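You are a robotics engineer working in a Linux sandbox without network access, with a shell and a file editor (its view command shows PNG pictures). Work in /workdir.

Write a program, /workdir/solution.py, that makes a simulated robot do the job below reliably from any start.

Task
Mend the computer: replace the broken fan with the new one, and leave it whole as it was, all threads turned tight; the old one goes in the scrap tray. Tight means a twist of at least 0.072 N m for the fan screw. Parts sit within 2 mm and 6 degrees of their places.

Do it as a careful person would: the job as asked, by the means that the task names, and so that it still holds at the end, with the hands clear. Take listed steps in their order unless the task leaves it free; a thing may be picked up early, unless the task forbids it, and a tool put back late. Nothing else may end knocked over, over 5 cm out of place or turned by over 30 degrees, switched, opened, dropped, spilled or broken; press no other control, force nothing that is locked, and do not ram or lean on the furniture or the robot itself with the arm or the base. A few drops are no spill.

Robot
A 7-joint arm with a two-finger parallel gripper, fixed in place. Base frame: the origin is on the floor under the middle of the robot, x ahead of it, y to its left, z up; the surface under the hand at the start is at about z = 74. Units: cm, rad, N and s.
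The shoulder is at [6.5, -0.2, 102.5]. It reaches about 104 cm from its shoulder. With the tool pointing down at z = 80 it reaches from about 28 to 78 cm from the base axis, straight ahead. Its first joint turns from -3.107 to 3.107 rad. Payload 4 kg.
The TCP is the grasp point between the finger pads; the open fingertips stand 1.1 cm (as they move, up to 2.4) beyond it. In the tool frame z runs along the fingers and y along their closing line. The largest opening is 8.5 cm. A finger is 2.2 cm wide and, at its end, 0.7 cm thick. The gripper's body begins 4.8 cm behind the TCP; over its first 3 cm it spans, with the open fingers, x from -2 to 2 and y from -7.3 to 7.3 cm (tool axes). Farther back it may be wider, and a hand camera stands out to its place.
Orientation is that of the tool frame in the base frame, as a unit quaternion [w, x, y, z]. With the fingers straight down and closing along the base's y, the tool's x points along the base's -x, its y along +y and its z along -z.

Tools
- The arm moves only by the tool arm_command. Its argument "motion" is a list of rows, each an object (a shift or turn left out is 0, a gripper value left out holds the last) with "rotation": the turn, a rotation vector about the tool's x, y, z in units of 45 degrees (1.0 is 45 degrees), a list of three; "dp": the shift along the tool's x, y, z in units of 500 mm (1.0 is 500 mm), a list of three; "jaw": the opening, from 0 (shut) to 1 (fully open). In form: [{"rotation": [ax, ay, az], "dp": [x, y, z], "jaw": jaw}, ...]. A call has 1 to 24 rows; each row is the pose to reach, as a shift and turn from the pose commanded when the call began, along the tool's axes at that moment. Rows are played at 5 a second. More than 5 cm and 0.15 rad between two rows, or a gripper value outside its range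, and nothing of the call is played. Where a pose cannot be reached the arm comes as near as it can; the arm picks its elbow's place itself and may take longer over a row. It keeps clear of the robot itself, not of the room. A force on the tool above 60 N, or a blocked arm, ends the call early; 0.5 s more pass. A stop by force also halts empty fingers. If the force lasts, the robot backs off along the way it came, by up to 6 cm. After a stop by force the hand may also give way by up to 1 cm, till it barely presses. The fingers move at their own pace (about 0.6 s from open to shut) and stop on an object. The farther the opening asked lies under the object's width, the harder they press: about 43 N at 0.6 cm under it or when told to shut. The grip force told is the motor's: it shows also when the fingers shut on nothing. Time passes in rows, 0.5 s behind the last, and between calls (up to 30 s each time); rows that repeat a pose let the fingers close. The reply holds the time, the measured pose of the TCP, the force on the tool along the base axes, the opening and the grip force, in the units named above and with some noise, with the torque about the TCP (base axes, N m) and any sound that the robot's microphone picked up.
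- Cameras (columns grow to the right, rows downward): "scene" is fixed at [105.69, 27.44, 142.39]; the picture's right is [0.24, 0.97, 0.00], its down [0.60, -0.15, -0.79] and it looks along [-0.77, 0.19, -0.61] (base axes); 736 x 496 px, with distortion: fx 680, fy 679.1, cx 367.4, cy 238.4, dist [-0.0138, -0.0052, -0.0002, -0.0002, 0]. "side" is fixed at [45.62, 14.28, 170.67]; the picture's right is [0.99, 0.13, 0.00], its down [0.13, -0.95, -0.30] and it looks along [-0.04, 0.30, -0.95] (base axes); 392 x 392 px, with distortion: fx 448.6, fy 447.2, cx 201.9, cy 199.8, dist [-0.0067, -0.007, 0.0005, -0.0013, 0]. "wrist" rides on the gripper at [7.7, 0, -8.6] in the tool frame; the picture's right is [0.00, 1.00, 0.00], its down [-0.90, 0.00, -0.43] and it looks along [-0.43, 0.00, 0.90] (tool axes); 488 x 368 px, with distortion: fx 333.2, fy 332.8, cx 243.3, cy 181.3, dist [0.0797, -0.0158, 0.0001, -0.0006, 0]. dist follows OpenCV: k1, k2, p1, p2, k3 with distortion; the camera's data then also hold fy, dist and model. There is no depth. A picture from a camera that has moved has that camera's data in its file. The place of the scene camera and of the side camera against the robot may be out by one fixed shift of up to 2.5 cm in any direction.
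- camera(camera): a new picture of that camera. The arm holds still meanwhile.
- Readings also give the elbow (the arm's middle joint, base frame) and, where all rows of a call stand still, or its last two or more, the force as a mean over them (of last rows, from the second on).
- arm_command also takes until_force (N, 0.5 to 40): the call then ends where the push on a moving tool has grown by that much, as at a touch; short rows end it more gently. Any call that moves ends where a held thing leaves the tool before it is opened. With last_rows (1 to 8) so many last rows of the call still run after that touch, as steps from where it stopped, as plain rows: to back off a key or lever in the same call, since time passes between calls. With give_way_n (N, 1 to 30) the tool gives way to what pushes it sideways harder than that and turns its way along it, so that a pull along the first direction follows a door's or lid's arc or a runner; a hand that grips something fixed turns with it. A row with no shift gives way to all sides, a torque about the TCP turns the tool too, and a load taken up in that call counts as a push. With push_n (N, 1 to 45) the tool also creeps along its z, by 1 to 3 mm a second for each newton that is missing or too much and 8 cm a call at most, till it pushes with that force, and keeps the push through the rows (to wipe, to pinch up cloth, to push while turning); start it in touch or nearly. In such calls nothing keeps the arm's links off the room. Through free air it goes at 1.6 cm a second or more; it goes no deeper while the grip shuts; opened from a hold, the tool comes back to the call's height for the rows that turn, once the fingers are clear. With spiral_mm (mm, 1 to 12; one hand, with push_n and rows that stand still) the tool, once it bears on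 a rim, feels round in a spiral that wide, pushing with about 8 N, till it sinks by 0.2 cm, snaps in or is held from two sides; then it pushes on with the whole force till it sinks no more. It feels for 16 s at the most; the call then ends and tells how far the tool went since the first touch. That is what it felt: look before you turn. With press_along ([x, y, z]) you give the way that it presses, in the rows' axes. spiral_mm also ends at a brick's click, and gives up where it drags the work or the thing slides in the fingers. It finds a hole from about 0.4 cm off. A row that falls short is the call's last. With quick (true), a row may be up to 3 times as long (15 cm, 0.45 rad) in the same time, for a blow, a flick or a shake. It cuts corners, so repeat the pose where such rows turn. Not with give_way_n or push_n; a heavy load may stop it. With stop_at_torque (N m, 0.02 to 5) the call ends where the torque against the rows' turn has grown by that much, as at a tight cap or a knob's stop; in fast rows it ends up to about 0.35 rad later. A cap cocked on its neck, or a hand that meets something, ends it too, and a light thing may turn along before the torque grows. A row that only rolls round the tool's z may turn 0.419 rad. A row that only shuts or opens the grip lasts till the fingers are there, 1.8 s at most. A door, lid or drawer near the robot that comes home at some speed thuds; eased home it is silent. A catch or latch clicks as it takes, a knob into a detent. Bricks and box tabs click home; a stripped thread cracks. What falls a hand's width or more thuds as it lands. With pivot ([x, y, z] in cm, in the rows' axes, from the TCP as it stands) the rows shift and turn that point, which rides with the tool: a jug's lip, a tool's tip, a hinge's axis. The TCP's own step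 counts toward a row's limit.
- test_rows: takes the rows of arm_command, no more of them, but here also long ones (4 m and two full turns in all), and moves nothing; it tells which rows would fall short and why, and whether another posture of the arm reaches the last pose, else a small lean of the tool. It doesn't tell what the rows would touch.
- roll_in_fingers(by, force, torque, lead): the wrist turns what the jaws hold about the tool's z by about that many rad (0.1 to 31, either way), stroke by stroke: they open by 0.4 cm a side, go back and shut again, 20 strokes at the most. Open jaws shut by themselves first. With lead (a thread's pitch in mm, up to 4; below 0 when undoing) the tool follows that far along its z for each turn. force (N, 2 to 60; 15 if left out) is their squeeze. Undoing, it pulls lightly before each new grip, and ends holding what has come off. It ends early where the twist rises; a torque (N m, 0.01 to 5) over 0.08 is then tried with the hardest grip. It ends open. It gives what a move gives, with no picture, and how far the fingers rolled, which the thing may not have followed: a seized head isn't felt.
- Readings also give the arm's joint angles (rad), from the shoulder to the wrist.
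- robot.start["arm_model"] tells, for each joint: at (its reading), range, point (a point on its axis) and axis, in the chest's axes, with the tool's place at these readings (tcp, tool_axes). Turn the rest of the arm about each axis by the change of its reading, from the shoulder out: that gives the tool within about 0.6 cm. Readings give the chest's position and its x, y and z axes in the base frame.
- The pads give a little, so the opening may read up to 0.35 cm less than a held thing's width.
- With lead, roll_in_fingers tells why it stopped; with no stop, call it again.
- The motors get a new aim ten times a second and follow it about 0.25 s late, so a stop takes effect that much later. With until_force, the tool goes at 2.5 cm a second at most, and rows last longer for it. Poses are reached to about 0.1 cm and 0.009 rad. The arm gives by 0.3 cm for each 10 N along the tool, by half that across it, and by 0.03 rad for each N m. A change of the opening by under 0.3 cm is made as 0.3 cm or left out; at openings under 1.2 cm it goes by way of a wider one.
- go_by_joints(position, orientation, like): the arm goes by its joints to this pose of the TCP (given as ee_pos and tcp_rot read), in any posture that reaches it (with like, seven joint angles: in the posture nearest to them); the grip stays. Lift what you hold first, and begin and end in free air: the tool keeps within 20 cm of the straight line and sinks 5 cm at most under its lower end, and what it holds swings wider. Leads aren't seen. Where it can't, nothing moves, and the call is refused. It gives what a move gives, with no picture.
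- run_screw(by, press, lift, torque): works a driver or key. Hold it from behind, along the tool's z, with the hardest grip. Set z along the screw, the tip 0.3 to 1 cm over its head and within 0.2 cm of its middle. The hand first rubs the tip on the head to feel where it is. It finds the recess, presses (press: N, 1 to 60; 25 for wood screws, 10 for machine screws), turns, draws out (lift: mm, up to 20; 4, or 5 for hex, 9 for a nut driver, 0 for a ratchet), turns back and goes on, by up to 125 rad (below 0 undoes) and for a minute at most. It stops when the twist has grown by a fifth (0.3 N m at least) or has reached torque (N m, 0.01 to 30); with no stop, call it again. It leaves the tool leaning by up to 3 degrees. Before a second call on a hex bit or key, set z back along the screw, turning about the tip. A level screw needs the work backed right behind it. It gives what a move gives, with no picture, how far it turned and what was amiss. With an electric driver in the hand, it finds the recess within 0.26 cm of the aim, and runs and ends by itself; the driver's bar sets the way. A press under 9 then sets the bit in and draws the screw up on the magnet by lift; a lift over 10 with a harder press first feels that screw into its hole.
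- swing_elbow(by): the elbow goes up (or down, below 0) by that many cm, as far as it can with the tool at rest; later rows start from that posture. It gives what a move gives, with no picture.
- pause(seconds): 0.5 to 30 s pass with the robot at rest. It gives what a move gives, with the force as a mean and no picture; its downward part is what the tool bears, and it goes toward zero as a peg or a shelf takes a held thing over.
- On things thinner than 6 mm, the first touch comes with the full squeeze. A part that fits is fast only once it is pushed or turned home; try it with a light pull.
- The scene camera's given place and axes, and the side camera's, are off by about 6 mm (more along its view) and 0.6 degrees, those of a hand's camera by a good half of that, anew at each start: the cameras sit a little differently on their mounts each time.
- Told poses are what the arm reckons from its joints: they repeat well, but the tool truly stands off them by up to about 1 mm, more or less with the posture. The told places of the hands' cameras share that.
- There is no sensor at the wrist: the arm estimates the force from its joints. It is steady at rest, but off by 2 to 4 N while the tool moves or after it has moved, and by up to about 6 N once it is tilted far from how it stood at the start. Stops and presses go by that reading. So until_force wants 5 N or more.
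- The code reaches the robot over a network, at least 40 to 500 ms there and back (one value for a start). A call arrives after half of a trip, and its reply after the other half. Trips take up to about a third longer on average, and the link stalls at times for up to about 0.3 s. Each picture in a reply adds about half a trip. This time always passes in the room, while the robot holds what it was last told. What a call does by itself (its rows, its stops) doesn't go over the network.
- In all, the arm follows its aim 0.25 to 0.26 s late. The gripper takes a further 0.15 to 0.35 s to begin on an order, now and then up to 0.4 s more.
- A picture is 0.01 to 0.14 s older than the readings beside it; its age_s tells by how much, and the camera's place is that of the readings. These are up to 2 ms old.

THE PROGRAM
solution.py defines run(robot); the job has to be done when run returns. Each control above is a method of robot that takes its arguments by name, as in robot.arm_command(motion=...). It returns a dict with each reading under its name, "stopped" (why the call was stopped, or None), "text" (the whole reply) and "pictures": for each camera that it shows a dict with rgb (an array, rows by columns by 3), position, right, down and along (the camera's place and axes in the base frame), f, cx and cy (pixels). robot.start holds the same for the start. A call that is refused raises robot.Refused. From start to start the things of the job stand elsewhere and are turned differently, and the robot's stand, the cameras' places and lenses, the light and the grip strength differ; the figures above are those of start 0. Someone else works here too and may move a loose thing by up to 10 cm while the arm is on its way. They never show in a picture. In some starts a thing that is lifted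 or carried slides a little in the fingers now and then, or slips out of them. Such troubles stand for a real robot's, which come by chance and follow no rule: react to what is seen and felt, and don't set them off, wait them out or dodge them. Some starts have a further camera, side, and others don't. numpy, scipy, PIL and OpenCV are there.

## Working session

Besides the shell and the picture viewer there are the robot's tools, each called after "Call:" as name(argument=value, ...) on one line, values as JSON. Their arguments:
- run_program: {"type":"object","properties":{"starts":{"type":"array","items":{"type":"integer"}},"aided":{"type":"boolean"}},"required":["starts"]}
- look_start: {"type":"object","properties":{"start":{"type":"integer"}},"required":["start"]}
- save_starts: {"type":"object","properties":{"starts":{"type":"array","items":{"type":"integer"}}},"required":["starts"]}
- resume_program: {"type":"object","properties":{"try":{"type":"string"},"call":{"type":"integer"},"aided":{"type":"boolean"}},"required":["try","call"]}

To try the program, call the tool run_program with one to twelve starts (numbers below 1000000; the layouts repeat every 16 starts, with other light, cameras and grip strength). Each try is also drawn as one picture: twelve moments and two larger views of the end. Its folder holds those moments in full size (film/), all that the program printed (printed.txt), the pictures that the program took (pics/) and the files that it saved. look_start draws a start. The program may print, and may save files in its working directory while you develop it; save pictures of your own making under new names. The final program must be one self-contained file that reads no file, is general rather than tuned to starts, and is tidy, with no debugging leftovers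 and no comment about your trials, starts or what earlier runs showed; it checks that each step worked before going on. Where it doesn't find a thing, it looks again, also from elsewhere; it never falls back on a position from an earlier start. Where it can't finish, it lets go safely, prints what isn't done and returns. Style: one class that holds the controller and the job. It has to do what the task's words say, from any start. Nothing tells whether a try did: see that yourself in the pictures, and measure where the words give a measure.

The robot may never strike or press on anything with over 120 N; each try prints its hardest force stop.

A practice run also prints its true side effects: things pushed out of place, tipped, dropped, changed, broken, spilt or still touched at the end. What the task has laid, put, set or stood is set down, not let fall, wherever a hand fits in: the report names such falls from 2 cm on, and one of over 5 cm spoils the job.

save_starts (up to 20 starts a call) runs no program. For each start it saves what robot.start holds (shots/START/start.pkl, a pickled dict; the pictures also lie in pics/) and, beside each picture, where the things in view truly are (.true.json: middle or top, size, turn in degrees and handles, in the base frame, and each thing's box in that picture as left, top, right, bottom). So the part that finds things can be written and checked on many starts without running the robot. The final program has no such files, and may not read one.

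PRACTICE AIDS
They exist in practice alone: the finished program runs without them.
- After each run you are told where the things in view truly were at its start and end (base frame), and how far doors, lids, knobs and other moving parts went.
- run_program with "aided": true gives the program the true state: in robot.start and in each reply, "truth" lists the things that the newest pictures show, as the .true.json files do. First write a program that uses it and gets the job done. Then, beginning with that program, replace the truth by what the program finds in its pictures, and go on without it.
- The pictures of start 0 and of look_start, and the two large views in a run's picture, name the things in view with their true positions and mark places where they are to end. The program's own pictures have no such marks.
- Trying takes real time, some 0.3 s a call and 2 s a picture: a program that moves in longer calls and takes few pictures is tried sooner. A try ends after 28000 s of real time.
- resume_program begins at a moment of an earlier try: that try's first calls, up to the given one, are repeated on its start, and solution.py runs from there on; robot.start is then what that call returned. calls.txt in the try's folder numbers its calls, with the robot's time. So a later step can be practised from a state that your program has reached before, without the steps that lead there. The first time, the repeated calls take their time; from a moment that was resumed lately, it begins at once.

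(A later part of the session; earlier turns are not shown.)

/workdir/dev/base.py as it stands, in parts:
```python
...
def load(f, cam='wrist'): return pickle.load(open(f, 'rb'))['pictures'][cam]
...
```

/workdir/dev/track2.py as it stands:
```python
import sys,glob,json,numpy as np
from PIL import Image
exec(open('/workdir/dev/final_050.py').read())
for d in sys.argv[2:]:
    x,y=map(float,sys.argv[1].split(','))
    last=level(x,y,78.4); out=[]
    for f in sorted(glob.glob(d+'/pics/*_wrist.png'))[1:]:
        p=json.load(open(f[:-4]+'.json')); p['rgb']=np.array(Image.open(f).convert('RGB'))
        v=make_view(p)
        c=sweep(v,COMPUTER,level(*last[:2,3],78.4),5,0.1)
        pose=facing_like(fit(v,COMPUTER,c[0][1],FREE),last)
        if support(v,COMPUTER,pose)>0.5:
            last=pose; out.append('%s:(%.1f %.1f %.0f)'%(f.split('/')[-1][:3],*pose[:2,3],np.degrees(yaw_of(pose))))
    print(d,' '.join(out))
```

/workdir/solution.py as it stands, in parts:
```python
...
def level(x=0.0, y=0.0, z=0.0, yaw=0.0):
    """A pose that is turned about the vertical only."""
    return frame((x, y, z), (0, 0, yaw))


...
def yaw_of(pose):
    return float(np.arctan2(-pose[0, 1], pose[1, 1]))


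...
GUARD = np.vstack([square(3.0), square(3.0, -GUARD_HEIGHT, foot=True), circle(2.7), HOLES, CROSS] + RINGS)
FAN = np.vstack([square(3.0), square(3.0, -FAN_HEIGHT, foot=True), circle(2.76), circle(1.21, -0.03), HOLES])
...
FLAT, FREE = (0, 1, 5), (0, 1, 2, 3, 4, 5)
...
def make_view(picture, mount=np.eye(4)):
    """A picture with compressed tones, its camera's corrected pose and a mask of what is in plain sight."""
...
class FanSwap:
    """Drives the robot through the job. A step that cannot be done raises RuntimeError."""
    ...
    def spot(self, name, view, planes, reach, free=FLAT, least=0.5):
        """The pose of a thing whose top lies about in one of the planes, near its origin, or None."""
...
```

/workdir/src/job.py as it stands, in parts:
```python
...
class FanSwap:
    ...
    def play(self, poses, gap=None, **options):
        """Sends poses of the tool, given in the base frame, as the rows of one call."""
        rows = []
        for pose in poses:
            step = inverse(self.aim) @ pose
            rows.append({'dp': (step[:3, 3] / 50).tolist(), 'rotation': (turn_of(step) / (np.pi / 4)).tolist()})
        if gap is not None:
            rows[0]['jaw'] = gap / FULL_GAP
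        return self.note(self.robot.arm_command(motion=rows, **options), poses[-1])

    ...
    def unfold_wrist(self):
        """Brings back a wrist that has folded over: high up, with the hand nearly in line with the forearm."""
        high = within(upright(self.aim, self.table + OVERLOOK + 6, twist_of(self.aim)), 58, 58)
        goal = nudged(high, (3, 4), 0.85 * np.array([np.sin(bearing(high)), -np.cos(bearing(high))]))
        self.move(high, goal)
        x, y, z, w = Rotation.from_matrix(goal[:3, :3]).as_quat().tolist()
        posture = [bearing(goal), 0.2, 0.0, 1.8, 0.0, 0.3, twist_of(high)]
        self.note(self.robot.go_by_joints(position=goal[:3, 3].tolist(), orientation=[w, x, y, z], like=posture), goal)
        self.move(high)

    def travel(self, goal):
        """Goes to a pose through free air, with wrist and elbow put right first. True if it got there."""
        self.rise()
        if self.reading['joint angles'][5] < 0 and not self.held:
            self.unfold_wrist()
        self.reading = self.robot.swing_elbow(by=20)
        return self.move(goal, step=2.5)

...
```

Call:
run_program(starts=[2000,2001,2002,2003,2004,2005,2006,2007,2008,2009,2010,2011])

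```text
start 2000: the program ran to its end; ended at 927 s after 334 calls; force stops 0; side effects: none; picture: runs/062_start2000/film.png
truly, at the start (base frame, cm): new fan middle [31.6, 34.4, 74.7], turned -76.0 degrees; finger guard middle [55.0, 42.9, 80.3], turned 0.0 degrees; fan screw middle [52.6, 40.4, 79.5], turned 0.0 degrees; fan screw middle [57.5, 45.3, 79.5], turned 0.0 degrees; broken fan middle [55.0, 42.9, 79.1], turned 0.0 degrees; scrap tray top [37.5, 57.7, 74.4], turned -18.0 degrees; mini computer middle [55.0, 42.9, 77.2], turned 0.0 degrees; yellow cross screwdriver middle [74.0, 37.5, 75.5], turned 34.0 degrees
truly, at the end (base frame, cm): new fan middle [55.0, 43.0, 79.1], turned -90.0 degrees; finger guard middle [54.9, 42.9, 80.3], turned 0.0 degrees; fan screw middle [52.5, 40.5, 79.5], turned 133.0 degrees; fan screw middle [57.4, 45.4, 79.5], turned 127.0 degrees; broken fan middle [37.7, 57.5, 75.1], turned 72.0 degrees; scrap tray top [37.5, 57.7, 74.4], turned -18.0 degrees; scrap tray middle [37.5, 57.7, 75.1], turned -18.0 degrees; leaflet middle [48.2, 79.1, 87.3], turned 2.0 degrees; mini computer middle [54.9, 42.9, 77.2], turned 0.0 degrees
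The new fan is fitted, its screws are tight and the old one lies in the tray.

start 2001: the program ran to its end; ended at 999 s after 341 calls; force stops 0; side effects: none; picture: runs/062_start2001/film.png
truly, at the start (base frame, cm): new fan middle [23.9, 44.5, 74.7], turned -155.0 degrees; finger guard middle [45.0, 47.9, 80.3], turned 0.0 degrees; fan screw middle [42.6, 45.4, 79.5], turned 0.0 degrees; fan screw middle [47.5, 50.3, 79.5], turned 0.0 degrees; broken fan middle [45.0, 47.9, 79.1], turned 0.0 degrees; scrap tray top [39.0, 62.6, 74.4], turned 0.0 degrees; mini computer middle [45.0, 47.9, 77.2], turned 0.0 degrees; scrap tray middle [39.0, 62.6, 75.1], turned 0.0 degrees
truly, at the end (base frame, cm): new fan middle [45.0, 48.0, 79.1], turned -180.0 degrees; finger guard middle [45.0, 47.9, 80.3], turned 0.0 degrees; fan screw middle [42.6, 45.5, 79.5], turned 147.0 degrees; fan screw middle [47.5, 50.4, 79.5], turned 126.0 degrees; broken fan middle [39.2, 62.4, 75.1], turned 0.0 degrees; scrap tray top [39.0, 62.6, 74.4], turned 0.0 degrees; scrap tray middle [39.0, 62.6, 75.1], turned 0.0 degrees; mini computer middle [45.0, 48.0, 77.2], turned 0.0 degrees; leaflet middle [39.5, 81.4, 87.3], turned 3.0 degrees; yellow cross screwdriver middle [61.8, 43.1, 75.5], turned 25.0 degrees
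The new fan is fitted, its screws are tight and the old one lies in the tray.

start 2002: the program ran to its end; ended at 919 s after 338 calls; force stops 0; side effects: none; picture: runs/062_start2002/film.png
truly, at the start (base frame, cm): new fan middle [27.7, 36.4, 74.7], turned -85.0 degrees; finger guard middle [40.0, 37.9, 80.3], turned 0.0 degrees; fan screw middle [37.6, 35.4, 79.5], turned 0.0 degrees; fan screw middle [42.5, 40.3, 79.5], turned 0.0 degrees; broken fan middle [40.0, 37.9, 79.1], turned 0.0 degrees; scrap tray top [14.2, 39.8, 74.4], turned 175.0 degrees; leaflet middle [32.0, 60.9, 87.3], turned -5.0 degrees; scrap tray middle [14.2, 39.8, 75.1], turned 175.0 degrees; mini computer middle [40.0, 37.9, 77.2], turned 0.0 degrees
truly, at the end (base frame, cm): new fan middle [40.0, 38.0, 79.1], turned -90.0 degrees; finger guard middle [40.0, 37.9, 80.3], turned 0.0 degrees; fan screw middle [37.5, 35.5, 79.5], turned 152.0 degrees; fan screw middle [42.5, 40.4, 79.5], turned 128.0 degrees; broken fan middle [14.3, 39.9, 75.1], turned 85.0 degrees; scrap tray top [14.2, 39.8, 74.4], turned 175.0 degrees; scrap tray middle [14.2, 39.8, 75.1], turned 175.0 degrees; leaflet middle [32.0, 60.9, 87.3], turned -5.0 degrees; mini computer middle [40.0, 37.9, 77.2], turned 0.0 degrees
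The new fan is fitted, its screws are tight and the old one lies in the tray.

start 2003: the program ran to its end; ended at 905 s after 337 calls; force stops 0; side effects: none; picture: runs/062_start2003/film.png
truly, at the start (base frame, cm): new fan middle [27.0, 31.4, 74.7], turned -58.0 degrees; finger guard middle [40.0, 37.9, 80.3], turned 0.0 degrees; fan screw middle [37.6, 35.4, 79.5], turned 0.0 degrees; fan screw middle [42.5, 40.3, 79.5], turned 0.0 degrees; broken fan middle [40.0, 37.9, 79.1], turned 0.0 degrees; scrap tray top [13.7, 35.8, 74.4], turned 177.0 degrees; mini computer middle [40.0, 37.9, 77.2], turned 0.0 degrees; scrap tray middle [13.7, 35.8, 75.1], turned 177.0 degrees; leaflet middle [45.9, 62.5, 87.3], turned -2.0 degrees; yellow cross screwdriver middle [56.9, 32.2, 75.5], turned 31.0 degrees
truly, at the end (base frame, cm): new fan middle [40.0, 38.0, 79.1], turned -91.0 degrees; finger guard middle [40.0, 37.9, 80.3], turned 0.0 degrees; fan screw middle [42.4, 40.4, 79.5], turned 117.0 degrees; broken fan middle [14.0, 36.1, 75.1], turned 87.0 degrees; scrap tray top [13.7, 35.8, 74.4], turned 177.0 degrees; scrap tray middle [13.7, 35.8, 75.1], turned 177.0 degrees; mini computer middle [40.0, 37.9, 77.2], turned 0.0 degrees; leaflet middle [45.9, 62.5, 87.3], turned -2.0 degrees
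The new fan is fitted, its screws are tight and the old one lies in the tray.

start 2004: the program ran to its end; ended at 968 s after 352 calls; force stops 0; side effects: none; picture: runs/062_start2004/film.png
truly, at the start (base frame, cm): new fan middle [25.6, 40.8, 74.7], turned -90.0 degrees; finger guard middle [50.0, 42.9, 80.3], turned 0.0 degrees; fan screw middle [47.6, 40.4, 79.5], turned 0.0 degrees; fan screw middle [52.5, 45.3, 79.5], turned 0.0 degrees; broken fan middle [50.0, 42.9, 79.1], turned 0.0 degrees; scrap tray top [33.2, 52.7, 74.4], turned 19.0 degrees; mini computer middle [50.0, 42.9, 77.2], turned 0.0 degrees
truly, at the end (base frame, cm): new fan middle [50.0, 42.8, 79.1], turned 90.0 degrees; finger guard middle [50.0, 42.9, 80.3], turned 0.0 degrees; fan screw middle [47.5, 40.4, 79.5], turned 149.0 degrees; fan screw middle [52.5, 45.2, 79.5], turned 149.0 degrees; broken fan middle [33.0, 52.8, 75.1], turned -161.0 degrees; scrap tray top [33.2, 52.7, 74.4], turned 19.0 degrees; scrap tray middle [33.2, 52.7, 75.1], turned 19.0 degrees; leaflet middle [36.7, 74.8, 87.3], turned 5.0 degrees; mini computer middle [50.0, 42.8, 77.2], turned 0.0 degrees; yellow cross screwdriver middle [66.9, 36.4, 75.5], turned 31.0 degrees
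The new fan is fitted, its screws are tight and the old one lies in the tray.

start 2005: the program ran to its end; ended at 1068 s after 340 calls; force stops 0; side effects: none; picture: runs/062_start2005/film.png
truly, at the start (base frame, cm): new fan middle [19.1, 50.9, 74.7], turned -85.0 degrees; finger guard middle [45.0, 42.9, 80.3], turned 0.0 degrees; fan screw middle [42.6, 40.4, 79.5], turned 0.0 degrees; fan screw middle [47.5, 45.3, 79.5], turned 0.0 degrees; broken fan middle [45.0, 42.9, 79.1], turned 0.0 degrees; scrap tray top [30.3, 54.6, 74.4], turned -7.0 degrees; mini computer middle [45.0, 42.9, 77.2], turned 0.0 degrees; yellow cross screwdriver middle [61.3, 38.2, 75.5], turned 31.0 degrees; scrap tray middle [30.3, 54.6, 75.1], turned -7.0 degrees; leaflet middle [41.9, 72.6, 87.3], turned -1.0 degrees
truly, at the end (base frame, cm): new fan middle [45.0, 43.0, 79.1], turned -90.0 degrees; finger guard middle [45.0, 42.9, 80.3], turned 0.0 degrees; fan screw middle [42.5, 40.5, 79.5], turned 155.0 degrees; fan screw middle [47.4, 45.4, 79.5], turned 139.0 degrees; broken fan middle [30.5, 54.7, 75.1], turned 83.0 degrees; scrap tray top [30.3, 54.6, 74.4], turned -7.0 degrees; scrap tray middle [30.3, 54.6, 75.1], turned -7.0 degrees; leaflet middle [41.9, 72.6, 87.3], turned -1.0 degrees; mini computer middle [45.0, 43.0, 77.2], turned 0.0 degrees; yellow cross screwdriver middle [61.3, 38.2, 75.5], turned 31.0 degrees
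The new fan is fitted, its screws are tight and the old one lies in the tray.

start 2006: the program ran to its end; ended at 948 s after 335 calls; force stops 0; side effects: none; picture: runs/062_start2006/film.png
truly, at the start (base frame, cm): new fan middle [33.1, 40.0, 74.7], turned 107.0 degrees; finger guard middle [45.0, 37.9, 80.3], turned 0.0 degrees; fan screw middle [42.6, 35.4, 79.5], turned 0.0 degrees; fan screw middle [47.5, 40.3, 79.5], turned 0.0 degrees; broken fan middle [45.0, 37.9, 79.1], turned 0.0 degrees; scrap tray top [19.8, 42.7, 74.4], turned 91.0 degrees; mini computer middle [45.0, 37.9, 77.2], turned 0.0 degrees; yellow cross screwdriver middle [62.6, 32.9, 75.5], turned 32.0 degrees; scrap tray middle [19.8, 42.7, 75.1], turned 91.0 degrees
truly, at the end (base frame, cm): new fan middle [45.0, 37.9, 79.1], turned 89.0 degrees; finger guard middle [44.9, 37.8, 80.3], turned -1.0 degrees; fan screw middle [42.5, 35.4, 79.5], turned 92.0 degrees; fan screw middle [47.4, 40.3, 79.5], turned 147.0 degrees; broken fan middle [20.0, 42.9, 75.1], turned 92.0 degrees; scrap tray top [19.8, 42.7, 74.4], turned 91.0 degrees; scrap tray middle [19.8, 42.7, 75.1], turned 91.0 degrees; mini computer middle [44.9, 37.9, 77.2], turned -1.0 degrees; leaflet middle [43.6, 66.2, 87.3], turned -4.0 degrees
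The new fan is fitted, its screws are tight and the old one lies in the tray.

start 2007: the program ran to its end; ended at 971 s after 344 calls; force stops 0; side effects: none; picture: runs/062_start2007/film.png
truly, at the start (base frame, cm): new fan middle [33.1, 38.4, 74.7], turned -80.0 degrees; finger guard middle [55.0, 42.9, 80.3], turned 0.0 degrees; fan screw middle [52.6, 40.4, 79.5], turned 0.0 degrees; fan screw middle [57.5, 45.3, 79.5], turned 0.0 degrees; broken fan middle [55.0, 42.9, 79.1], turned 0.0 degrees; scrap tray top [37.3, 50.6, 74.4], turned -18.0 degrees; scrap tray middle [37.3, 50.6, 75.1], turned -18.0 degrees; mini computer middle [55.0, 42.9, 77.2], turned 0.0 degrees
truly, at the end (base frame, cm): new fan middle [55.0, 42.9, 79.1], turned -90.0 degrees; finger guard middle [55.0, 42.9, 80.3], turned 0.0 degrees; fan screw middle [52.6, 40.4, 79.5], turned 123.0 degrees; fan screw middle [57.4, 45.4, 79.5], turned 168.0 degrees; broken fan middle [37.5, 50.4, 75.1], turned 72.0 degrees; scrap tray top [37.3, 50.6, 74.4], turned -18.0 degrees; scrap tray middle [37.3, 50.6, 75.1], turned -18.0 degrees; mini computer middle [55.0, 42.9, 77.2], turned 0.0 degrees; leaflet middle [51.9, 78.5, 87.3], turned 3.0 degrees; yellow cross screwdriver middle [72.0, 37.6, 75.5], turned 25.0 degrees
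The new fan is fitted, its screws are tight and the old one lies in the tray.

start 2008: the program ran to its end; ended at 1027 s after 374 calls; force stops 0; side effects: none; picture: runs/062_start2008/film.png
truly, at the start (base frame, cm): new fan middle [26.6, 44.3, 74.7], turned 38.0 degrees; finger guard middle [50.0, 52.9, 80.3], turned 0.0 degrees; fan screw middle [47.6, 50.4, 79.5], turned 0.0 degrees; fan screw middle [52.5, 55.3, 79.5], turned 0.0 degrees; broken fan middle [50.0, 52.9, 79.1], turned 0.0 degrees; scrap tray top [28.8, 64.0, 74.4], turned -5.0 degrees
truly, at the end (base frame, cm): new fan middle [50.0, 53.0, 79.1], turned 0.0 degrees; finger guard middle [50.0, 52.9, 80.3], turned 0.0 degrees; fan screw middle [47.5, 50.5, 79.5], turned 100.0 degrees; fan screw middle [52.4, 55.4, 79.5], turned 136.0 degrees; broken fan middle [29.1, 64.1, 75.1], turned 85.0 degrees; scrap tray top [28.8, 64.0, 74.4], turned -5.0 degrees; scrap tray middle [28.8, 64.0, 75.1], turned -5.0 degrees; mini computer middle [50.0, 52.9, 77.2], turned 0.0 degrees; leaflet middle [63.2, 78.8, 87.3], turned 20.0 degrees
The new fan is fitted, its screws are tight and the old one lies in the tray.

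start 2009: the program ran to its end; ended at 988 s after 343 calls; force stops 0; side effects: none; picture: runs/062_start2009/film.png
truly, at the start (base frame, cm): new fan middle [29.5, 37.2, 74.7], turned -95.0 degrees; finger guard middle [50.0, 42.9, 80.3], turned 0.0 degrees; fan screw middle [47.6, 40.4, 79.5], turned 0.0 degrees; fan screw middle [52.5, 45.3, 79.5], turned 0.0 degrees; broken fan middle [50.0, 42.9, 79.1], turned 0.0 degrees; scrap tray top [29.3, 52.0, 74.4], turned -6.0 degrees
truly, at the end (base frame, cm): new fan middle [50.1, 43.1, 79.1], turned 180.0 degrees; finger guard middle [50.0, 43.0, 80.3], turned 0.0 degrees; fan screw middle [47.6, 40.6, 79.5], turned 150.0 degrees; fan screw middle [52.5, 45.4, 79.5], turned 149.0 degrees; broken fan middle [29.5, 52.1, 75.1], turned 84.0 degrees; scrap tray top [29.3, 52.0, 74.4], turned -6.0 degrees; scrap tray middle [29.3, 52.0, 75.1], turned -6.0 degrees; mini computer middle [50.0, 43.0, 77.2], turned 0.0 degrees; leaflet middle [49.1, 77.9, 87.3], turned -3.0 degrees; yellow cross screwdriver middle [67.5, 37.4, 75.5], turned 25.0 degrees
The new fan is fitted, its screws are tight and the old one lies in the tray.

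start 2010: the program ran to its end; ended at 1006 s after 345 calls; force stops 0; side effects: none; picture: runs/062_start2010/film.png
truly, at the start (base frame, cm): new fan middle [30.4, 29.8, 74.7], turned 25.0 degrees; finger guard middle [45.0, 37.9, 80.3], turned 0.0 degrees; fan screw middle [42.6, 35.4, 79.5], turned 0.0 degrees; fan screw middle [47.5, 40.3, 79.5], turned 0.0 degrees; broken fan middle [45.0, 37.9, 79.1], turned 0.0 degrees; scrap tray top [25.4, 47.5, 74.4], turned -82.0 degrees; scrap tray middle [25.4, 47.5, 75.1], turned -82.0 degrees; mini computer middle [45.0, 37.9, 77.2], turned 0.0 degrees
truly, at the end (base frame, cm): new fan middle [45.1, 38.0, 79.1], turned -1.0 degrees; finger guard middle [45.1, 37.9, 80.3], turned -1.0 degrees; fan screw middle [42.6, 35.5, 79.5], turned 150.0 degrees; fan screw middle [47.5, 40.4, 79.5], turned 147.0 degrees; broken fan middle [25.4, 47.4, 75.1], turned 8.0 degrees; scrap tray top [25.4, 47.5, 74.4], turned -82.0 degrees; scrap tray middle [25.4, 47.5, 75.1], turned -82.0 degrees; mini computer middle [45.1, 38.0, 77.2], turned -1.0 degrees; leaflet middle [48.9, 71.3, 87.3], turned 18.0 degrees; yellow cross screwdriver middle [61.4, 32.8, 75.5], turned 28.0 degrees
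The new fan is fitted, its screws are tight and the old one lies in the tray.

start 2011: the program ran to its end; ended at 1086 s after 399 calls; force stops 0; side effects: none; picture: runs/062_start2011/film.png
truly, at the start (base frame, cm): new fan middle [26.5, 38.2, 74.7], turned 108.0 degrees; finger guard middle [40.0, 47.9, 80.3], turned 0.0 degrees; fan screw middle [37.6, 45.4, 79.5], turned 0.0 degrees; fan screw middle [42.5, 50.3, 79.5], turned 0.0 degrees; broken fan middle [40.0, 47.9, 79.1], turned 0.0 degrees; scrap tray top [24.0, 56.5, 74.4], turned -24.0 degrees; scrap tray middle [24.0, 56.5, 75.1], turned -24.0 degrees; mini computer middle [40.0, 47.9, 77.2], turned 0.0 degrees
truly, at the end (base frame, cm): new fan middle [39.9, 48.0, 79.1], turned 90.0 degrees; finger guard middle [39.9, 47.9, 80.3], turned 0.0 degrees; fan screw middle [37.5, 45.5, 79.5], turned 148.0 degrees; fan screw middle [42.4, 50.4, 79.5], turned 147.0 degrees; broken fan middle [24.1, 56.4, 75.1], turned 65.0 degrees; scrap tray top [24.0, 56.5, 74.4], turned -24.0 degrees; scrap tray middle [24.0, 56.5, 75.1], turned -24.0 degrees; mini computer middle [39.9, 47.9, 77.2], turned 0.0 degrees; leaflet middle [36.3, 80.5, 87.3], turned -13.0 degrees; yellow cross screwdriver middle [58.0, 42.4, 75.5], turned 36.0 degrees
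The new fan is fitted, its screws are tight and the old one lies in the tray.
```

```bash
cd /workdir && cat > tmp/ends.py <<'EOF'
import glob,sys
from PIL import Image, ImageDraw
ds=sys.argv[2:]
W,H=366,276
sheet=Image.new('RGB',(W*4,H*((len(ds)+3)//4)))
for i,d in enumerate(ds):
    f=sorted(glob.glob(d+'/pics/*_wrist.png'))[-2]
    im=Image.open(f).convert('RGB'); w,h=im.size
    im=im.crop((w//2-122,h//2-110,w//2+122,h//2+74)).resize((W,H),Image.LANCZOS).point(lambda v:int(255*(v/255)**0.75))
    ImageDraw.Draw(im).text((4,4),d.split('_')[-1],fill=(255,255,0))
    sheet.paste(im,(W*(i%4),H*(i//4)))
sheet.save(sys.argv[1])
EOF
python tmp/ends.py tmp/ends062.png runs/062_start*; cat runs/062_start2011/printed.txt; awk '{print $4}' runs/062_start2011/calls.txt | sed 's/arm_command/a/; s/swing_elbow/s/; s/camera/C/; s/go_by_joints/J/' | tr -d '\n'; echo; awk '{print $4}' runs/062_start2010/calls.txt | sed 's/arm_command/a/; s/swing_elbow/s/; s/camera/C/; s/go_by_joints/J/' | tr -d '\n'; echo; python dev/track2.py 40,47.9 runs/062_start2011
```

```text
The new fan is fitted, its screws are tight and the old one lies in the tray.
saaCsaCsaCsaCsaCsaCaaasaaaCsaaaaaaaaaaaaaaaaaaaaaaaaaasaaCsaaaaaaaaaaaaaasaaCsaaaaaaaaaaaaaasaaCsaaaaaaaaaaaaaaaasaaCsaaaaaaaaaaaaaaaaaaaaaaaaaasaaCsaaaaaaaaaaaaaaaasaaCsaCaCaaaCaaCaaCaasaCsaCaCaaaaCaCaCaCaaCaasaCsaCaCaaaaCaCaaCaasaCCsaaaaaaaaaaaaaaaaaaaaaaaaasaaaCsaaaaaaaaaaaaaaaaaaaaaaaaasaaaCsaaaaaaaaaaaaaaaaaaaaaaaaaaasaaaCsaaaaaaaaaaaaaaaaaaaaaaaaasaaaCaCaaaaaaaaaaasaCaCaaaaaaaaaaasaCsaCsaCa
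saaCsaCsaCsaCsaCsaCaaasaaaCsaaaaaaaaaaaaaaaaaaaaaaaaaasaaCsaaaaaaaaaaaaaaaasaaCsaaaaaaaaaaaaaaaaaaaaaaaaaasaaCsaaaaaaaaaaaaaaaasaaCsaCaCaaaCaaCaaCaasaCsaCsaaCaaaaCaCaaCaasaCsaCaCaaaaCaCaaCaasaCsaCsaaaaaaaaaaaaaaaaaaaaaaaaaaasaaaCsaaaaaaaaaaaaaaaaaaaaaaaaasaaaCsaaaaaaaaaaaaaaaaaaaaaaaaasaaaCsaaaaaaaaaaaaaaaaaaaaaaaaasaaaCaCaaaaaaaaaaasaCsaCsaCa
runs/062_start2011 006:(40.2 47.8 0) 010:(40.1 47.8 0) 014:(40.1 47.8 0) 018:(40.0 48.2 -0) 022:(39.7 48.0 -0) 026:(39.8 47.8 -0) 038:(40.1 47.8 0) 081:(40.1 47.7 1) 105:(40.1 47.7 1) 127:(40.1 47.7 1) 152:(40.1 47.7 1) 188:(40.1 47.6 0) 214:(40.0 47.6 1) 216:(40.0 47.7 1) 274:(40.0 47.6 1) 279:(40.0 47.6 1) 280:(40.0 47.6 1) 314:(39.9 47.6 -1) 348:(39.8 47.6 -1) 383:(39.7 47.6 0) 416:(39.7 47.6 0) 418:(39.7 47.6 0) 433:(40.1 47.9 -0) 435:(40.1 47.9 -0) 449:(40.0 47.8 0) 452:(40.0 47.8 0)
```

View /workdir/tmp/ends062.png

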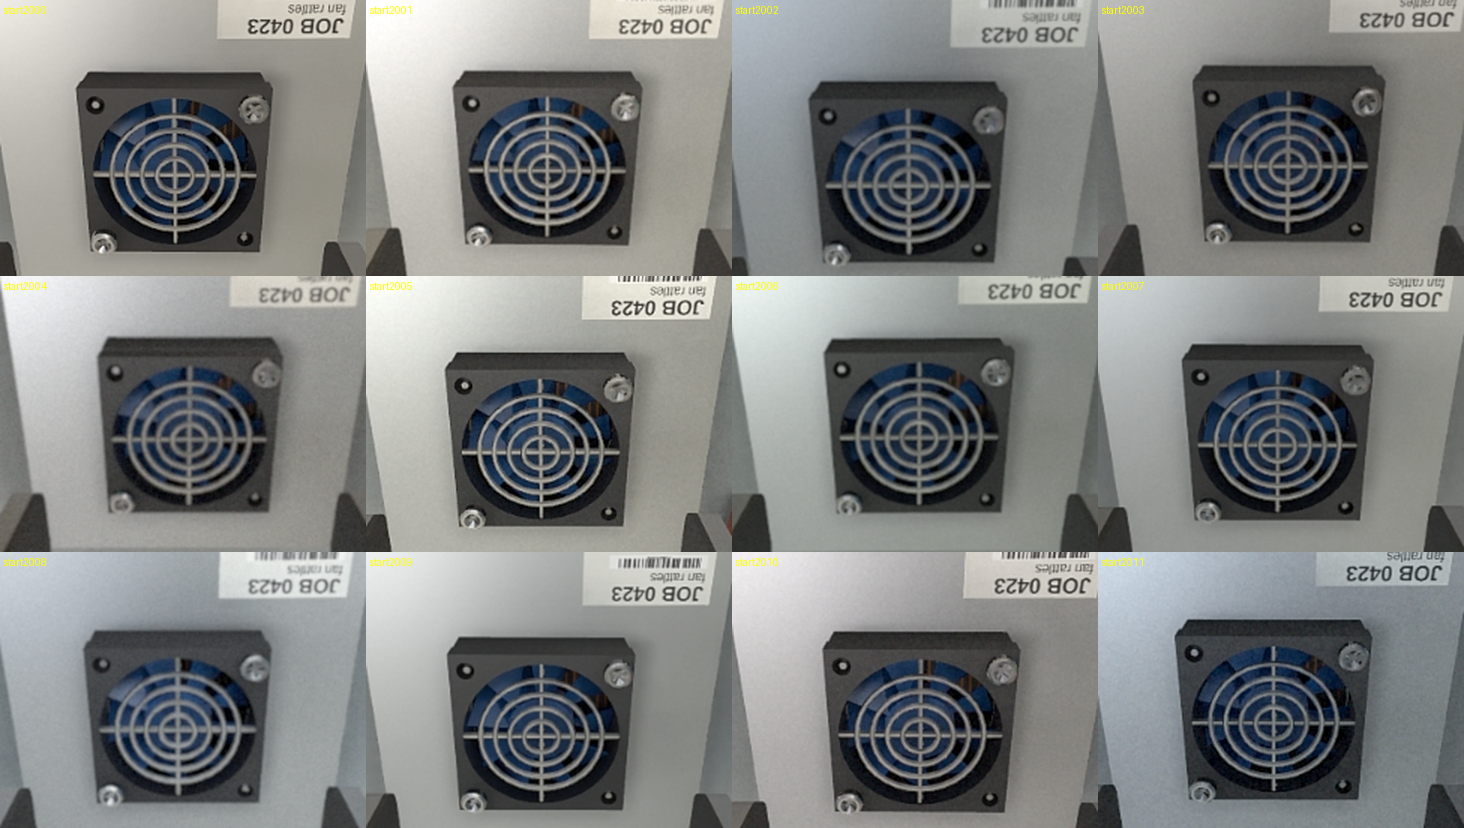

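Call:
run_program(starts=[2012,2013,2014,2015,131077,250008,377781,404045,555554,618033,707107,999999])

```text
start 2012: the program ran to its end; ended at 1004 s after 343 calls; force stops 0; side effects: none; picture: runs/063_start2012/film.png
truly, at the start (base frame, cm): new fan middle [25.0, 35.6, 74.7], turned 178.0 degrees; finger guard middle [45.0, 42.9, 80.3], turned 0.0 degrees; fan screw middle [42.6, 40.4, 79.5], turned 0.0 degrees; fan screw middle [47.5, 45.3, 79.5], turned 0.0 degrees; broken fan middle [45.0, 42.9, 79.1], turned 0.0 degrees; scrap tray top [26.0, 51.5, 74.4], turned -27.0 degrees; mini computer middle [45.0, 42.9, 77.2], turned 0.0 degrees; scrap tray middle [26.0, 51.5, 75.1], turned -27.0 degrees; yellow cross screwdriver middle [62.1, 38.0, 75.5], turned 35.0 degrees
truly, at the end (base frame, cm): new fan middle [45.1, 43.0, 79.1], turned 90.0 degrees; finger guard middle [45.1, 42.9, 80.3], turned 0.0 degrees; fan screw middle [42.6, 40.5, 79.5], turned 123.0 degrees; fan screw middle [47.5, 45.4, 79.5], turned -177.0 degrees; broken fan middle [26.2, 51.6, 75.1], turned 63.0 degrees; scrap tray top [26.0, 51.5, 74.4], turned -27.0 degrees; scrap tray middle [26.0, 51.5, 75.1], turned -27.0 degrees; mini computer middle [45.1, 43.0, 77.2], turned 0.0 degrees; leaflet middle [49.0, 76.0, 87.3], turned 14.0 degrees; yellow cross screwdriver middle [62.1, 38.0, 75.5], turned 35.0 degrees
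The new fan is fitted, its screws are tight and the old one lies in the tray.

start 2013: the program ran to its end; ended at 1063 s after 354 calls; force stops 0; side effects: none; picture: runs/063_start2013/film.png
truly, at the start (base frame, cm): new fan middle [39.6, 40.0, 74.7], turned -134.0 degrees; finger guard middle [55.0, 47.9, 80.3], turned 0.0 degrees; fan screw middle [57.5, 50.3, 79.5], turned 0.0 degrees; broken fan middle [55.0, 47.9, 79.1], turned 0.0 degrees; scrap tray top [36.2, 52.5, 74.4], turned 82.0 degrees; scrap tray middle [36.2, 52.5, 75.1], turned 82.0 degrees
truly, at the end (base frame, cm): new fan middle [55.0, 47.9, 79.1], turned 0.0 degrees; finger guard middle [55.0, 48.0, 80.3], turned 0.0 degrees; broken fan middle [36.0, 52.6, 75.1], turned -98.0 degrees; scrap tray top [36.2, 52.5, 74.4], turned 82.0 degrees; scrap tray middle [36.2, 52.5, 75.1], turned 82.0 degrees; mini computer middle [55.0, 48.0, 77.2], turned 0.0 degrees; leaflet middle [66.1, 68.7, 87.3], turned 6.0 degrees; yellow cross screwdriver middle [72.0, 43.4, 75.5], turned 28.0 degrees
The new fan is fitted, its screws are tight and the old one lies in the tray.

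start 2014: the program ran to its end; ended at 980 s after 353 calls; force stops 0; side effects: none; picture: runs/063_start2014/film.png
truly, at the start (base frame, cm): new fan middle [27.6, 33.3, 74.7], turned 21.0 degrees; finger guard middle [45.0, 37.9, 80.3], turned 0.0 degrees; fan screw middle [42.6, 35.4, 79.5], turned 0.0 degrees; fan screw middle [47.5, 40.3, 79.5], turned 0.0 degrees; broken fan middle [45.0, 37.9, 79.1], turned 0.0 degrees; scrap tray top [28.3, 46.7, 74.4], turned -13.0 degrees; scrap tray middle [28.3, 46.7, 75.1], turned -13.0 degrees; mini computer middle [45.0, 37.9, 77.2], turned 0.0 degrees; leaflet middle [44.4, 70.6, 87.3], turned 15.0 degrees
truly, at the end (base frame, cm): new fan middle [44.9, 38.0, 79.1], turned 0.0 degrees; finger guard middle [44.9, 37.9, 80.3], turned 0.0 degrees; fan screw middle [42.4, 35.5, 79.5], turned 126.0 degrees; fan screw middle [47.3, 40.4, 79.5], turned 135.0 degrees; broken fan middle [28.4, 46.8, 75.1], turned 77.0 degrees; scrap tray top [28.3, 46.7, 74.4], turned -13.0 degrees; scrap tray middle [28.3, 46.7, 75.1], turned -13.0 degrees; mini computer middle [44.9, 38.0, 77.2], turned 0.0 degrees; leaflet middle [44.4, 70.6, 87.3], turned 15.0 degrees; yellow cross screwdriver middle [66.0, 33.1, 75.5], turned 39.0 degrees
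The new fan is fitted, its screws are tight and the old one lies in the tray.

start 2015: the program ran to its end; ended at 954 s after 366 calls; force stops 0; side effects: none; picture: runs/063_start2015/film.png
truly, at the start (base frame, cm): new fan middle [23.5, 30.4, 74.7], turned -105.0 degrees; finger guard middle [45.0, 37.9, 80.3], turned 0.0 degrees; fan screw middle [42.6, 35.4, 79.5], turned 0.0 degrees; fan screw middle [47.5, 40.3, 79.5], turned 0.0 degrees; broken fan middle [45.0, 37.9, 79.1], turned 0.0 degrees; scrap tray top [24.4, 43.6, 74.4], turned 7.0 degrees; mini computer middle [45.0, 37.9, 77.2], turned 0.0 degrees; scrap tray middle [24.4, 43.6, 75.1], turned 7.0 degrees
truly, at the end (base frame, cm): new fan middle [45.1, 38.0, 79.1], turned 179.0 degrees; finger guard middle [45.1, 37.9, 80.3], turned -1.0 degrees; fan screw middle [47.6, 40.4, 79.5], turned 88.0 degrees; broken fan middle [24.2, 43.5, 75.1], turned 7.0 degrees; scrap tray top [24.4, 43.6, 74.4], turned 7.0 degrees; scrap tray middle [24.4, 43.6, 75.1], turned 7.0 degrees; mini computer middle [45.1, 37.9, 77.2], turned -1.0 degrees; leaflet middle [40.2, 73.1, 87.3], turned 19.0 degrees
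The new fan is fitted, its screws are tight and the old one lies in the tray.

start 131077: the program ran to its end; ended at 903 s after 359 calls; force stops 0; side effects: none; picture: runs/063_start131077/film.png
truly, at the start (base frame, cm): new fan middle [19.1, 50.9, 74.7], turned -85.0 degrees; finger guard middle [45.0, 42.9, 80.3], turned 0.0 degrees; fan screw middle [42.6, 40.4, 79.5], turned 0.0 degrees; fan screw middle [47.5, 45.3, 79.5], turned 0.0 degrees; broken fan middle [45.0, 42.9, 79.1], turned 0.0 degrees; scrap tray top [30.3, 54.6, 74.4], turned -7.0 degrees
truly, at the end (base frame, cm): new fan middle [45.0, 42.9, 79.1], turned -90.0 degrees; finger guard middle [45.0, 42.9, 80.3], turned 0.0 degrees; fan screw middle [42.5, 40.5, 79.5], turned 123.0 degrees; fan screw middle [47.4, 45.3, 79.5], turned 141.0 degrees; broken fan middle [30.5, 54.7, 75.1], turned 83.0 degrees; scrap tray top [30.3, 54.6, 74.4], turned -7.0 degrees; scrap tray middle [30.3, 54.6, 75.1], turned -7.0 degrees; leaflet middle [41.9, 72.6, 87.3], turned -1.0 degrees; mini computer middle [45.0, 42.9, 77.2], turned 0.0 degrees; yellow cross screwdriver middle [61.3, 38.2, 75.5], turned 31.0 degrees
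The new fan is fitted, its screws are tight and the old one lies in the tray.

start 250008: the program ran to its end; ended at 1096 s after 395 calls; force stops 0; side effects: none; picture: runs/063_start250008/film.png
truly, at the start (base frame, cm): new fan middle [26.6, 44.3, 74.7], turned 38.0 degrees; finger guard middle [50.0, 52.9, 80.3], turned 0.0 degrees; fan screw middle [47.6, 50.4, 79.5], turned 0.0 degrees; fan screw middle [52.5, 55.3, 79.5], turned 0.0 degrees; broken fan middle [50.0, 52.9, 79.1], turned 0.0 degrees; scrap tray top [28.8, 64.0, 74.4], turned -5.0 degrees
truly, at the end (base frame, cm): new fan middle [50.0, 52.9, 79.1], turned 180.0 degrees; finger guard middle [50.0, 52.9, 80.3], turned 0.0 degrees; fan screw middle [47.6, 50.5, 79.5], turned 126.0 degrees; fan screw middle [52.5, 55.3, 79.5], turned 98.0 degrees; broken fan middle [28.5, 64.2, 75.1], turned -94.0 degrees; scrap tray top [28.8, 64.0, 74.4], turned -5.0 degrees; scrap tray middle [28.8, 64.0, 75.1], turned -5.0 degrees; mini computer middle [50.0, 52.9, 77.2], turned 0.0 degrees; leaflet middle [63.2, 78.8, 87.3], turned 20.0 degrees
The new fan is fitted, its screws are tight and the old one lies in the tray.

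start 377781: the program ran to its end; ended at 937 s after 350 calls; force stops 0; side effects: none; picture: runs/063_start377781/film.png
truly, at the start (base frame, cm): new fan middle [19.1, 50.9, 74.7], turned -85.0 degrees; finger guard middle [45.0, 42.9, 80.3], turned 0.0 degrees; fan screw middle [42.6, 40.4, 79.5], turned 0.0 degrees; fan screw middle [47.5, 45.3, 79.5], turned 0.0 degrees; broken fan middle [45.0, 42.9, 79.1], turned 0.0 degrees; scrap tray top [30.3, 54.6, 74.4], turned -7.0 degrees; scrap tray middle [30.3, 54.6, 75.1], turned -7.0 degrees
truly, at the end (base frame, cm): new fan middle [44.9, 42.9, 79.1], turned -90.0 degrees; finger guard middle [44.9, 42.8, 80.3], turned 0.0 degrees; fan screw middle [42.4, 40.5, 79.5], turned 119.0 degrees; fan screw middle [47.3, 45.3, 79.5], turned 128.0 degrees; broken fan middle [30.5, 54.7, 75.1], turned 82.0 degrees; scrap tray top [30.3, 54.6, 74.4], turned -7.0 degrees; scrap tray middle [30.3, 54.6, 75.1], turned -7.0 degrees; leaflet middle [41.9, 72.6, 87.3], turned -1.0 degrees; mini computer middle [44.9, 42.9, 77.2], turned 0.0 degrees; yellow cross screwdriver middle [61.3, 38.2, 75.5], turned 31.0 degrees
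The new fan is fitted, its screws are tight and the old one lies in the tray.

start 404045: the program ran to its end; ended at 943 s after 354 calls; force stops 0; side effects: none; picture: runs/063_start404045/film.png
truly, at the start (base frame, cm): new fan middle [39.6, 40.0, 74.7], turned -134.0 degrees; finger guard middle [55.0, 47.9, 80.3], turned 0.0 degrees; fan screw middle [52.6, 45.4, 79.5], turned 0.0 degrees; fan screw middle [57.5, 50.3, 79.5], turned 0.0 degrees; broken fan middle [55.0, 47.9, 79.1], turned 0.0 degrees; scrap tray top [36.2, 52.5, 74.4], turned 82.0 degrees; scrap tray middle [36.2, 52.5, 75.1], turned 82.0 degrees; mini computer middle [55.0, 47.9, 77.2], turned 0.0 degrees
truly, at the end (base frame, cm): new fan middle [55.1, 47.9, 79.1], turned 180.0 degrees; finger guard middle [55.1, 47.8, 80.3], turned 0.0 degrees; fan screw middle [52.6, 45.4, 79.5], turned 119.0 degrees; fan screw middle [57.5, 50.3, 79.5], turned 106.0 degrees; broken fan middle [36.4, 52.7, 75.1], turned 82.0 degrees; scrap tray top [36.2, 52.5, 74.4], turned 82.0 degrees; scrap tray middle [36.2, 52.5, 75.1], turned 82.0 degrees; mini computer middle [55.1, 47.9, 77.2], turned 0.0 degrees; leaflet middle [66.1, 68.7, 87.3], turned 6.0 degrees; yellow cross screwdriver middle [72.0, 43.4, 75.5], turned 28.0 degrees
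The new fan is fitted, its screws are tight and the old one lies in the tray.

start 555554: the program ran to its end; ended at 906 s after 353 calls; force stops 0; side effects: none; picture: runs/063_start555554/film.png
truly, at the start (base frame, cm): new fan middle [27.7, 36.4, 74.7], turned -85.0 degrees; finger guard middle [40.0, 37.9, 80.3], turned 0.0 degrees; fan screw middle [37.6, 35.4, 79.5], turned 0.0 degrees; fan screw middle [42.5, 40.3, 79.5], turned 0.0 degrees; broken fan middle [40.0, 37.9, 79.1], turned 0.0 degrees; scrap tray top [14.2, 39.8, 74.4], turned 175.0 degrees; yellow cross screwdriver middle [56.5, 32.5, 75.5], turned 31.0 degrees; mini computer middle [40.0, 37.9, 77.2], turned 0.0 degrees
truly, at the end (base frame, cm): new fan middle [40.0, 38.0, 79.1], turned -90.0 degrees; finger guard middle [40.0, 37.9, 80.3], turned 0.0 degrees; fan screw middle [37.6, 35.5, 79.5], turned 108.0 degrees; fan screw middle [42.5, 40.4, 79.5], turned 107.0 degrees; broken fan middle [14.4, 39.9, 75.1], turned 85.0 degrees; scrap tray top [14.2, 39.8, 74.4], turned 175.0 degrees; scrap tray middle [14.2, 39.8, 75.1], turned 175.0 degrees; leaflet middle [32.0, 60.9, 87.3], turned -5.0 degrees; mini computer middle [40.0, 37.9, 77.2], turned 0.0 degrees
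The new fan is fitted, its screws are tight and the old one lies in the tray.

start 618033: the program ran to its end; ended at 1031 s after 369 calls; force stops 0; side effects: none; picture: runs/063_start618033/film.png
truly, at the start (base frame, cm): new fan middle [23.9, 44.5, 74.7], turned -155.0 degrees; finger guard middle [45.0, 47.9, 80.3], turned 0.0 degrees; fan screw middle [42.6, 45.4, 79.5], turned 0.0 degrees; fan screw middle [47.5, 50.3, 79.5], turned 0.0 degrees; broken fan middle [45.0, 47.9, 79.1], turned 0.0 degrees; scrap tray top [39.0, 62.6, 74.4], turned 0.0 degrees; mini computer middle [45.0, 47.9, 77.2], turned 0.0 degrees; yellow cross screwdriver middle [61.8, 43.1, 75.5], turned 25.0 degrees
truly, at the end (base frame, cm): new fan middle [45.0, 48.0, 79.1], turned -180.0 degrees; finger guard middle [45.0, 47.9, 80.3], turned 0.0 degrees; fan screw middle [42.5, 45.5, 79.5], turned 110.0 degrees; fan screw middle [47.4, 50.4, 79.5], turned 155.0 degrees; broken fan middle [39.0, 62.4, 75.1], turned 0.0 degrees; scrap tray top [39.0, 62.6, 74.4], turned 0.0 degrees; scrap tray middle [39.0, 62.6, 75.1], turned 0.0 degrees; mini computer middle [45.0, 47.9, 77.2], turned 0.0 degrees; leaflet middle [39.5, 81.4, 87.3], turned 3.0 degrees; yellow cross screwdriver middle [61.8, 43.1, 75.5], turned 25.0 degrees
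The new fan is fitted, its screws are tight and the old one lies in the tray.

start 707107: the program ran to its end; ended at 913 s after 341 calls; force stops 0; side effects: none; picture: runs/063_start707107/film.png
truly, at the start (base frame, cm): new fan middle [27.0, 31.4, 74.7], turned -58.0 degrees; finger guard middle [40.0, 37.9, 80.3], turned 0.0 degrees; fan screw middle [37.6, 35.4, 79.5], turned 0.0 degrees; fan screw middle [42.5, 40.3, 79.5], turned 0.0 degrees; broken fan middle [40.0, 37.9, 79.1], turned 0.0 degrees; scrap tray top [13.7, 35.8, 74.4], turned 177.0 degrees; mini computer middle [40.0, 37.9, 77.2], turned 0.0 degrees; scrap tray middle [13.7, 35.8, 75.1], turned 177.0 degrees; leaflet middle [45.9, 62.5, 87.3], turned -2.0 degrees; yellow cross screwdriver middle [56.9, 32.2, 75.5], turned 31.0 degrees
truly, at the end (base frame, cm): new fan middle [40.1, 38.1, 79.1], turned -90.0 degrees; finger guard middle [40.0, 38.0, 80.3], turned 0.0 degrees; fan screw middle [37.6, 35.6, 79.5], turned 131.0 degrees; fan screw middle [42.5, 40.4, 79.5], turned 123.0 degrees; broken fan middle [13.9, 35.7, 75.1], turned 88.0 degrees; scrap tray top [13.7, 35.8, 74.4], turned 177.0 degrees; scrap tray middle [13.7, 35.8, 75.1], turned 177.0 degrees; mini computer middle [40.0, 38.0, 77.2], turned 0.0 degrees; leaflet middle [45.9, 62.5, 87.3], turned -2.0 degrees
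The new fan is fitted, its screws are tight and the old one lies in the tray.

start 999999: the program ran to its end; ended at 916 s after 337 calls; force stops 0; side effects: none; picture: runs/063_start999999/film.png
truly, at the start (base frame, cm): new fan middle [23.5, 30.4, 74.7], turned -105.0 degrees; finger guard middle [45.0, 37.9, 80.3], turned 0.0 degrees; fan screw middle [42.6, 35.4, 79.5], turned 0.0 degrees; fan screw middle [47.5, 40.3, 79.5], turned 0.0 degrees; broken fan middle [45.0, 37.9, 79.1], turned 0.0 degrees; scrap tray top [24.4, 43.6, 74.4], turned 7.0 degrees; scrap tray middle [24.4, 43.6, 75.1], turned 7.0 degrees
truly, at the end (base frame, cm): new fan middle [45.0, 38.0, 79.1], turned 180.0 degrees; finger guard middle [45.0, 37.9, 80.3], turned 0.0 degrees; fan screw middle [42.5, 35.5, 79.5], turned 121.0 degrees; fan screw middle [47.4, 40.4, 79.5], turned 91.0 degrees; broken fan middle [24.2, 43.4, 75.1], turned 7.0 degrees; scrap tray top [24.4, 43.6, 74.4], turned 7.0 degrees; scrap tray middle [24.4, 43.6, 75.1], turned 7.0 degrees; mini computer middle [45.0, 37.9, 77.2], turned 0.0 degrees; leaflet middle [40.2, 73.1, 87.3], turned 19.0 degrees
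The new fan is fitted, its screws are tight and the old one lies in the tray.
```

```bash
cd /workdir && python tmp/ends.py tmp/ends063.png runs/063_start*; cat > tmp/held.py <<'EOF'
import json,sys,glob,numpy as np
from PIL import Image
from multiprocessing import Pool
exec(open('/workdir/solution.py').read())
cv2.setNumThreads(1)
def one(d):
    j=FanSwap.__new__(FanSwap); j.shapes={'guard':GUARD,'new fan':FAN}
    out=[]
    for f in sorted(glob.glob(d+'/pics/*_wrist.png'))[7:]:
        p=json.load(open(f[:-4]+'.json')); p['rgb']=np.array(Image.open(f).convert('RGB'))
        v=make_view(p)
        R=np.c_[p['right'],p['down'],p['along']]@np.linalg.inv(np.c_[[0,1,0],[-0.9025,0,-0.4306],[-0.4306,0,0.9025]])
        tool=np.eye(4); tool[:3,:3]=R; tool[:3,3]=np.array(p['position'])-R@[7.7,0,-8.6]
        if tool[2,3]>86.5: continue
        planes=[level(*tool[:2,3],tool[2,3]+dz,yaw_of(tool)) for dz in (0.3,-0.3,-0.9,-1.5,-2.1)]
        for name in j.shapes:
            r=j.spot(name,v,planes,1.0,FREE,least=0.55)
            if r is not None and r[2,3]-tool[2,3]>-2.6:
                out.append('%s%.1f'%(name[0],r[2,3]-tool[2,3])); break
    return d.split('_')[-1]+' '+' '.join(out)
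with Pool(4) as P:
    for l in P.map(one,sorted(glob.glob('/workdir/runs/06[23]_start*'))): print(l)
EOF
time python tmp/held.py; cmp solution.py runs/063_start2012/solution.py && cmp solution.py runs/062_start2000/solution.py && echo same; cat runs/06[23]_start*/printed.txt | sort | uniq -c
```

```text
start2000 g0.4 g0.4 g0.4 n-0.5 n-0.5 n-0.5 g-1.0 g-1.0 g-1.0
start2001 g-0.3 g-0.3 g-0.3 n-1.0 n-1.0 n-1.1 g-1.6 g-1.6 g-1.6
start2002 g0.7 g0.7 g0.8 n-0.1 n-0.1 n-0.1 n-0.1 g-0.6 g-0.6 g-0.6
start2003 g-0.0 g-0.0 g-0.0 n-0.9 n-0.9 n-0.9 g-1.5 g-1.5 g-1.5
start2004 g-0.5 g-0.5 g-0.5 n-1.3 n-1.4 n-1.4 g-2.0 g-1.9
start2005 g-0.1 g-0.1 g-0.1 n-0.9 n-0.9 n-0.9 g-1.4 g-1.4 g-1.4
start2006 g-0.2 g-0.2 g-0.2 n-1.1 n-1.1 n-1.1 n-1.1 n-1.1 g-1.6 g-1.6 g-1.6
start2007 g-0.0 g-0.1 g-0.1 n-0.9 n-0.9 n-0.9 g-1.4 g-1.4 g-1.4
start2008 g-0.2 g-0.2 g-0.2 n-1.0 n-1.0 n-1.1 g-1.6 g-1.6 g-1.6
start2009 g-0.1 g-0.1 g-0.2 n-0.9 n-0.9 n-0.9 g-1.4 g-1.5 g-1.5
start2010 g0.5 g0.5 g0.5 n-0.3 n-0.3 n-0.3 g-0.8 g-0.8 g-0.8
start2011 g0.4 g0.4 g0.4 n-0.4 n-0.4 n-0.4 n-0.4 n-0.4 g-1.0 g-1.1 g-1.0
start131077 g0.4 g0.4 g0.4 n-0.4 n-0.4 n-0.4 g-0.9 g-0.9 g-0.9 g-0.9 g-0.9
start2012 g-0.5 g-0.5 g-0.5 n-1.4 n-1.4 n-1.4 g-1.9 g-1.9 g-1.8
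start2013 g0.2 g0.2 g0.2 n-1.2 n-1.2 n-1.2 g-1.2 g-1.2 g-1.2
start2014 g0.4 g0.4 g0.4 n-0.8 n-0.8 g-0.9 g-0.9 g-0.9
start2015 g0.5 g0.5 g0.5 n-0.4 n-0.4 n-0.4 n-0.4 g-0.9 g-0.9 g-0.9
start250008 g0.3 g0.3 g0.3 n-0.6 n-0.6 n-0.6 g-1.1 g-1.1 g-1.1
start377781 g0.6 g0.6 g0.6 n-0.3 n-0.3 n-0.3 g-0.8 g-0.8 g-0.8
start404045 g0.0 g0.0 g0.0 n-0.8 n-0.8 n-0.9 g-1.4 g-1.4 g-1.4 g-1.4
start555554 g0.0 g0.0 g0.0 n-0.8 n-0.8 n-0.9 g-1.2 g-1.2 g-1.2
start618033 g0.5 g0.5 g0.5 n-0.4 n-0.4 n-0.4 n-0.4 g-1.0 g-1.0 g-1.0 g-1.0 g-1.0
start707107 g0.1 g0.1 g0.1 n-0.8 n-0.8 n-0.8 n-0.8 g-1.3 g-1.3 g-1.3
start999999 g-0.2 g-0.2 g-0.2 n-0.9 n-0.9 n-0.9 g-1.4 g-1.4 g-1.4
same
     24 The new fan is fitted, its screws are tight and the old one lies in the tray.
real	5m6.286s
user	9m47.748s
sys	0m11.143s
```

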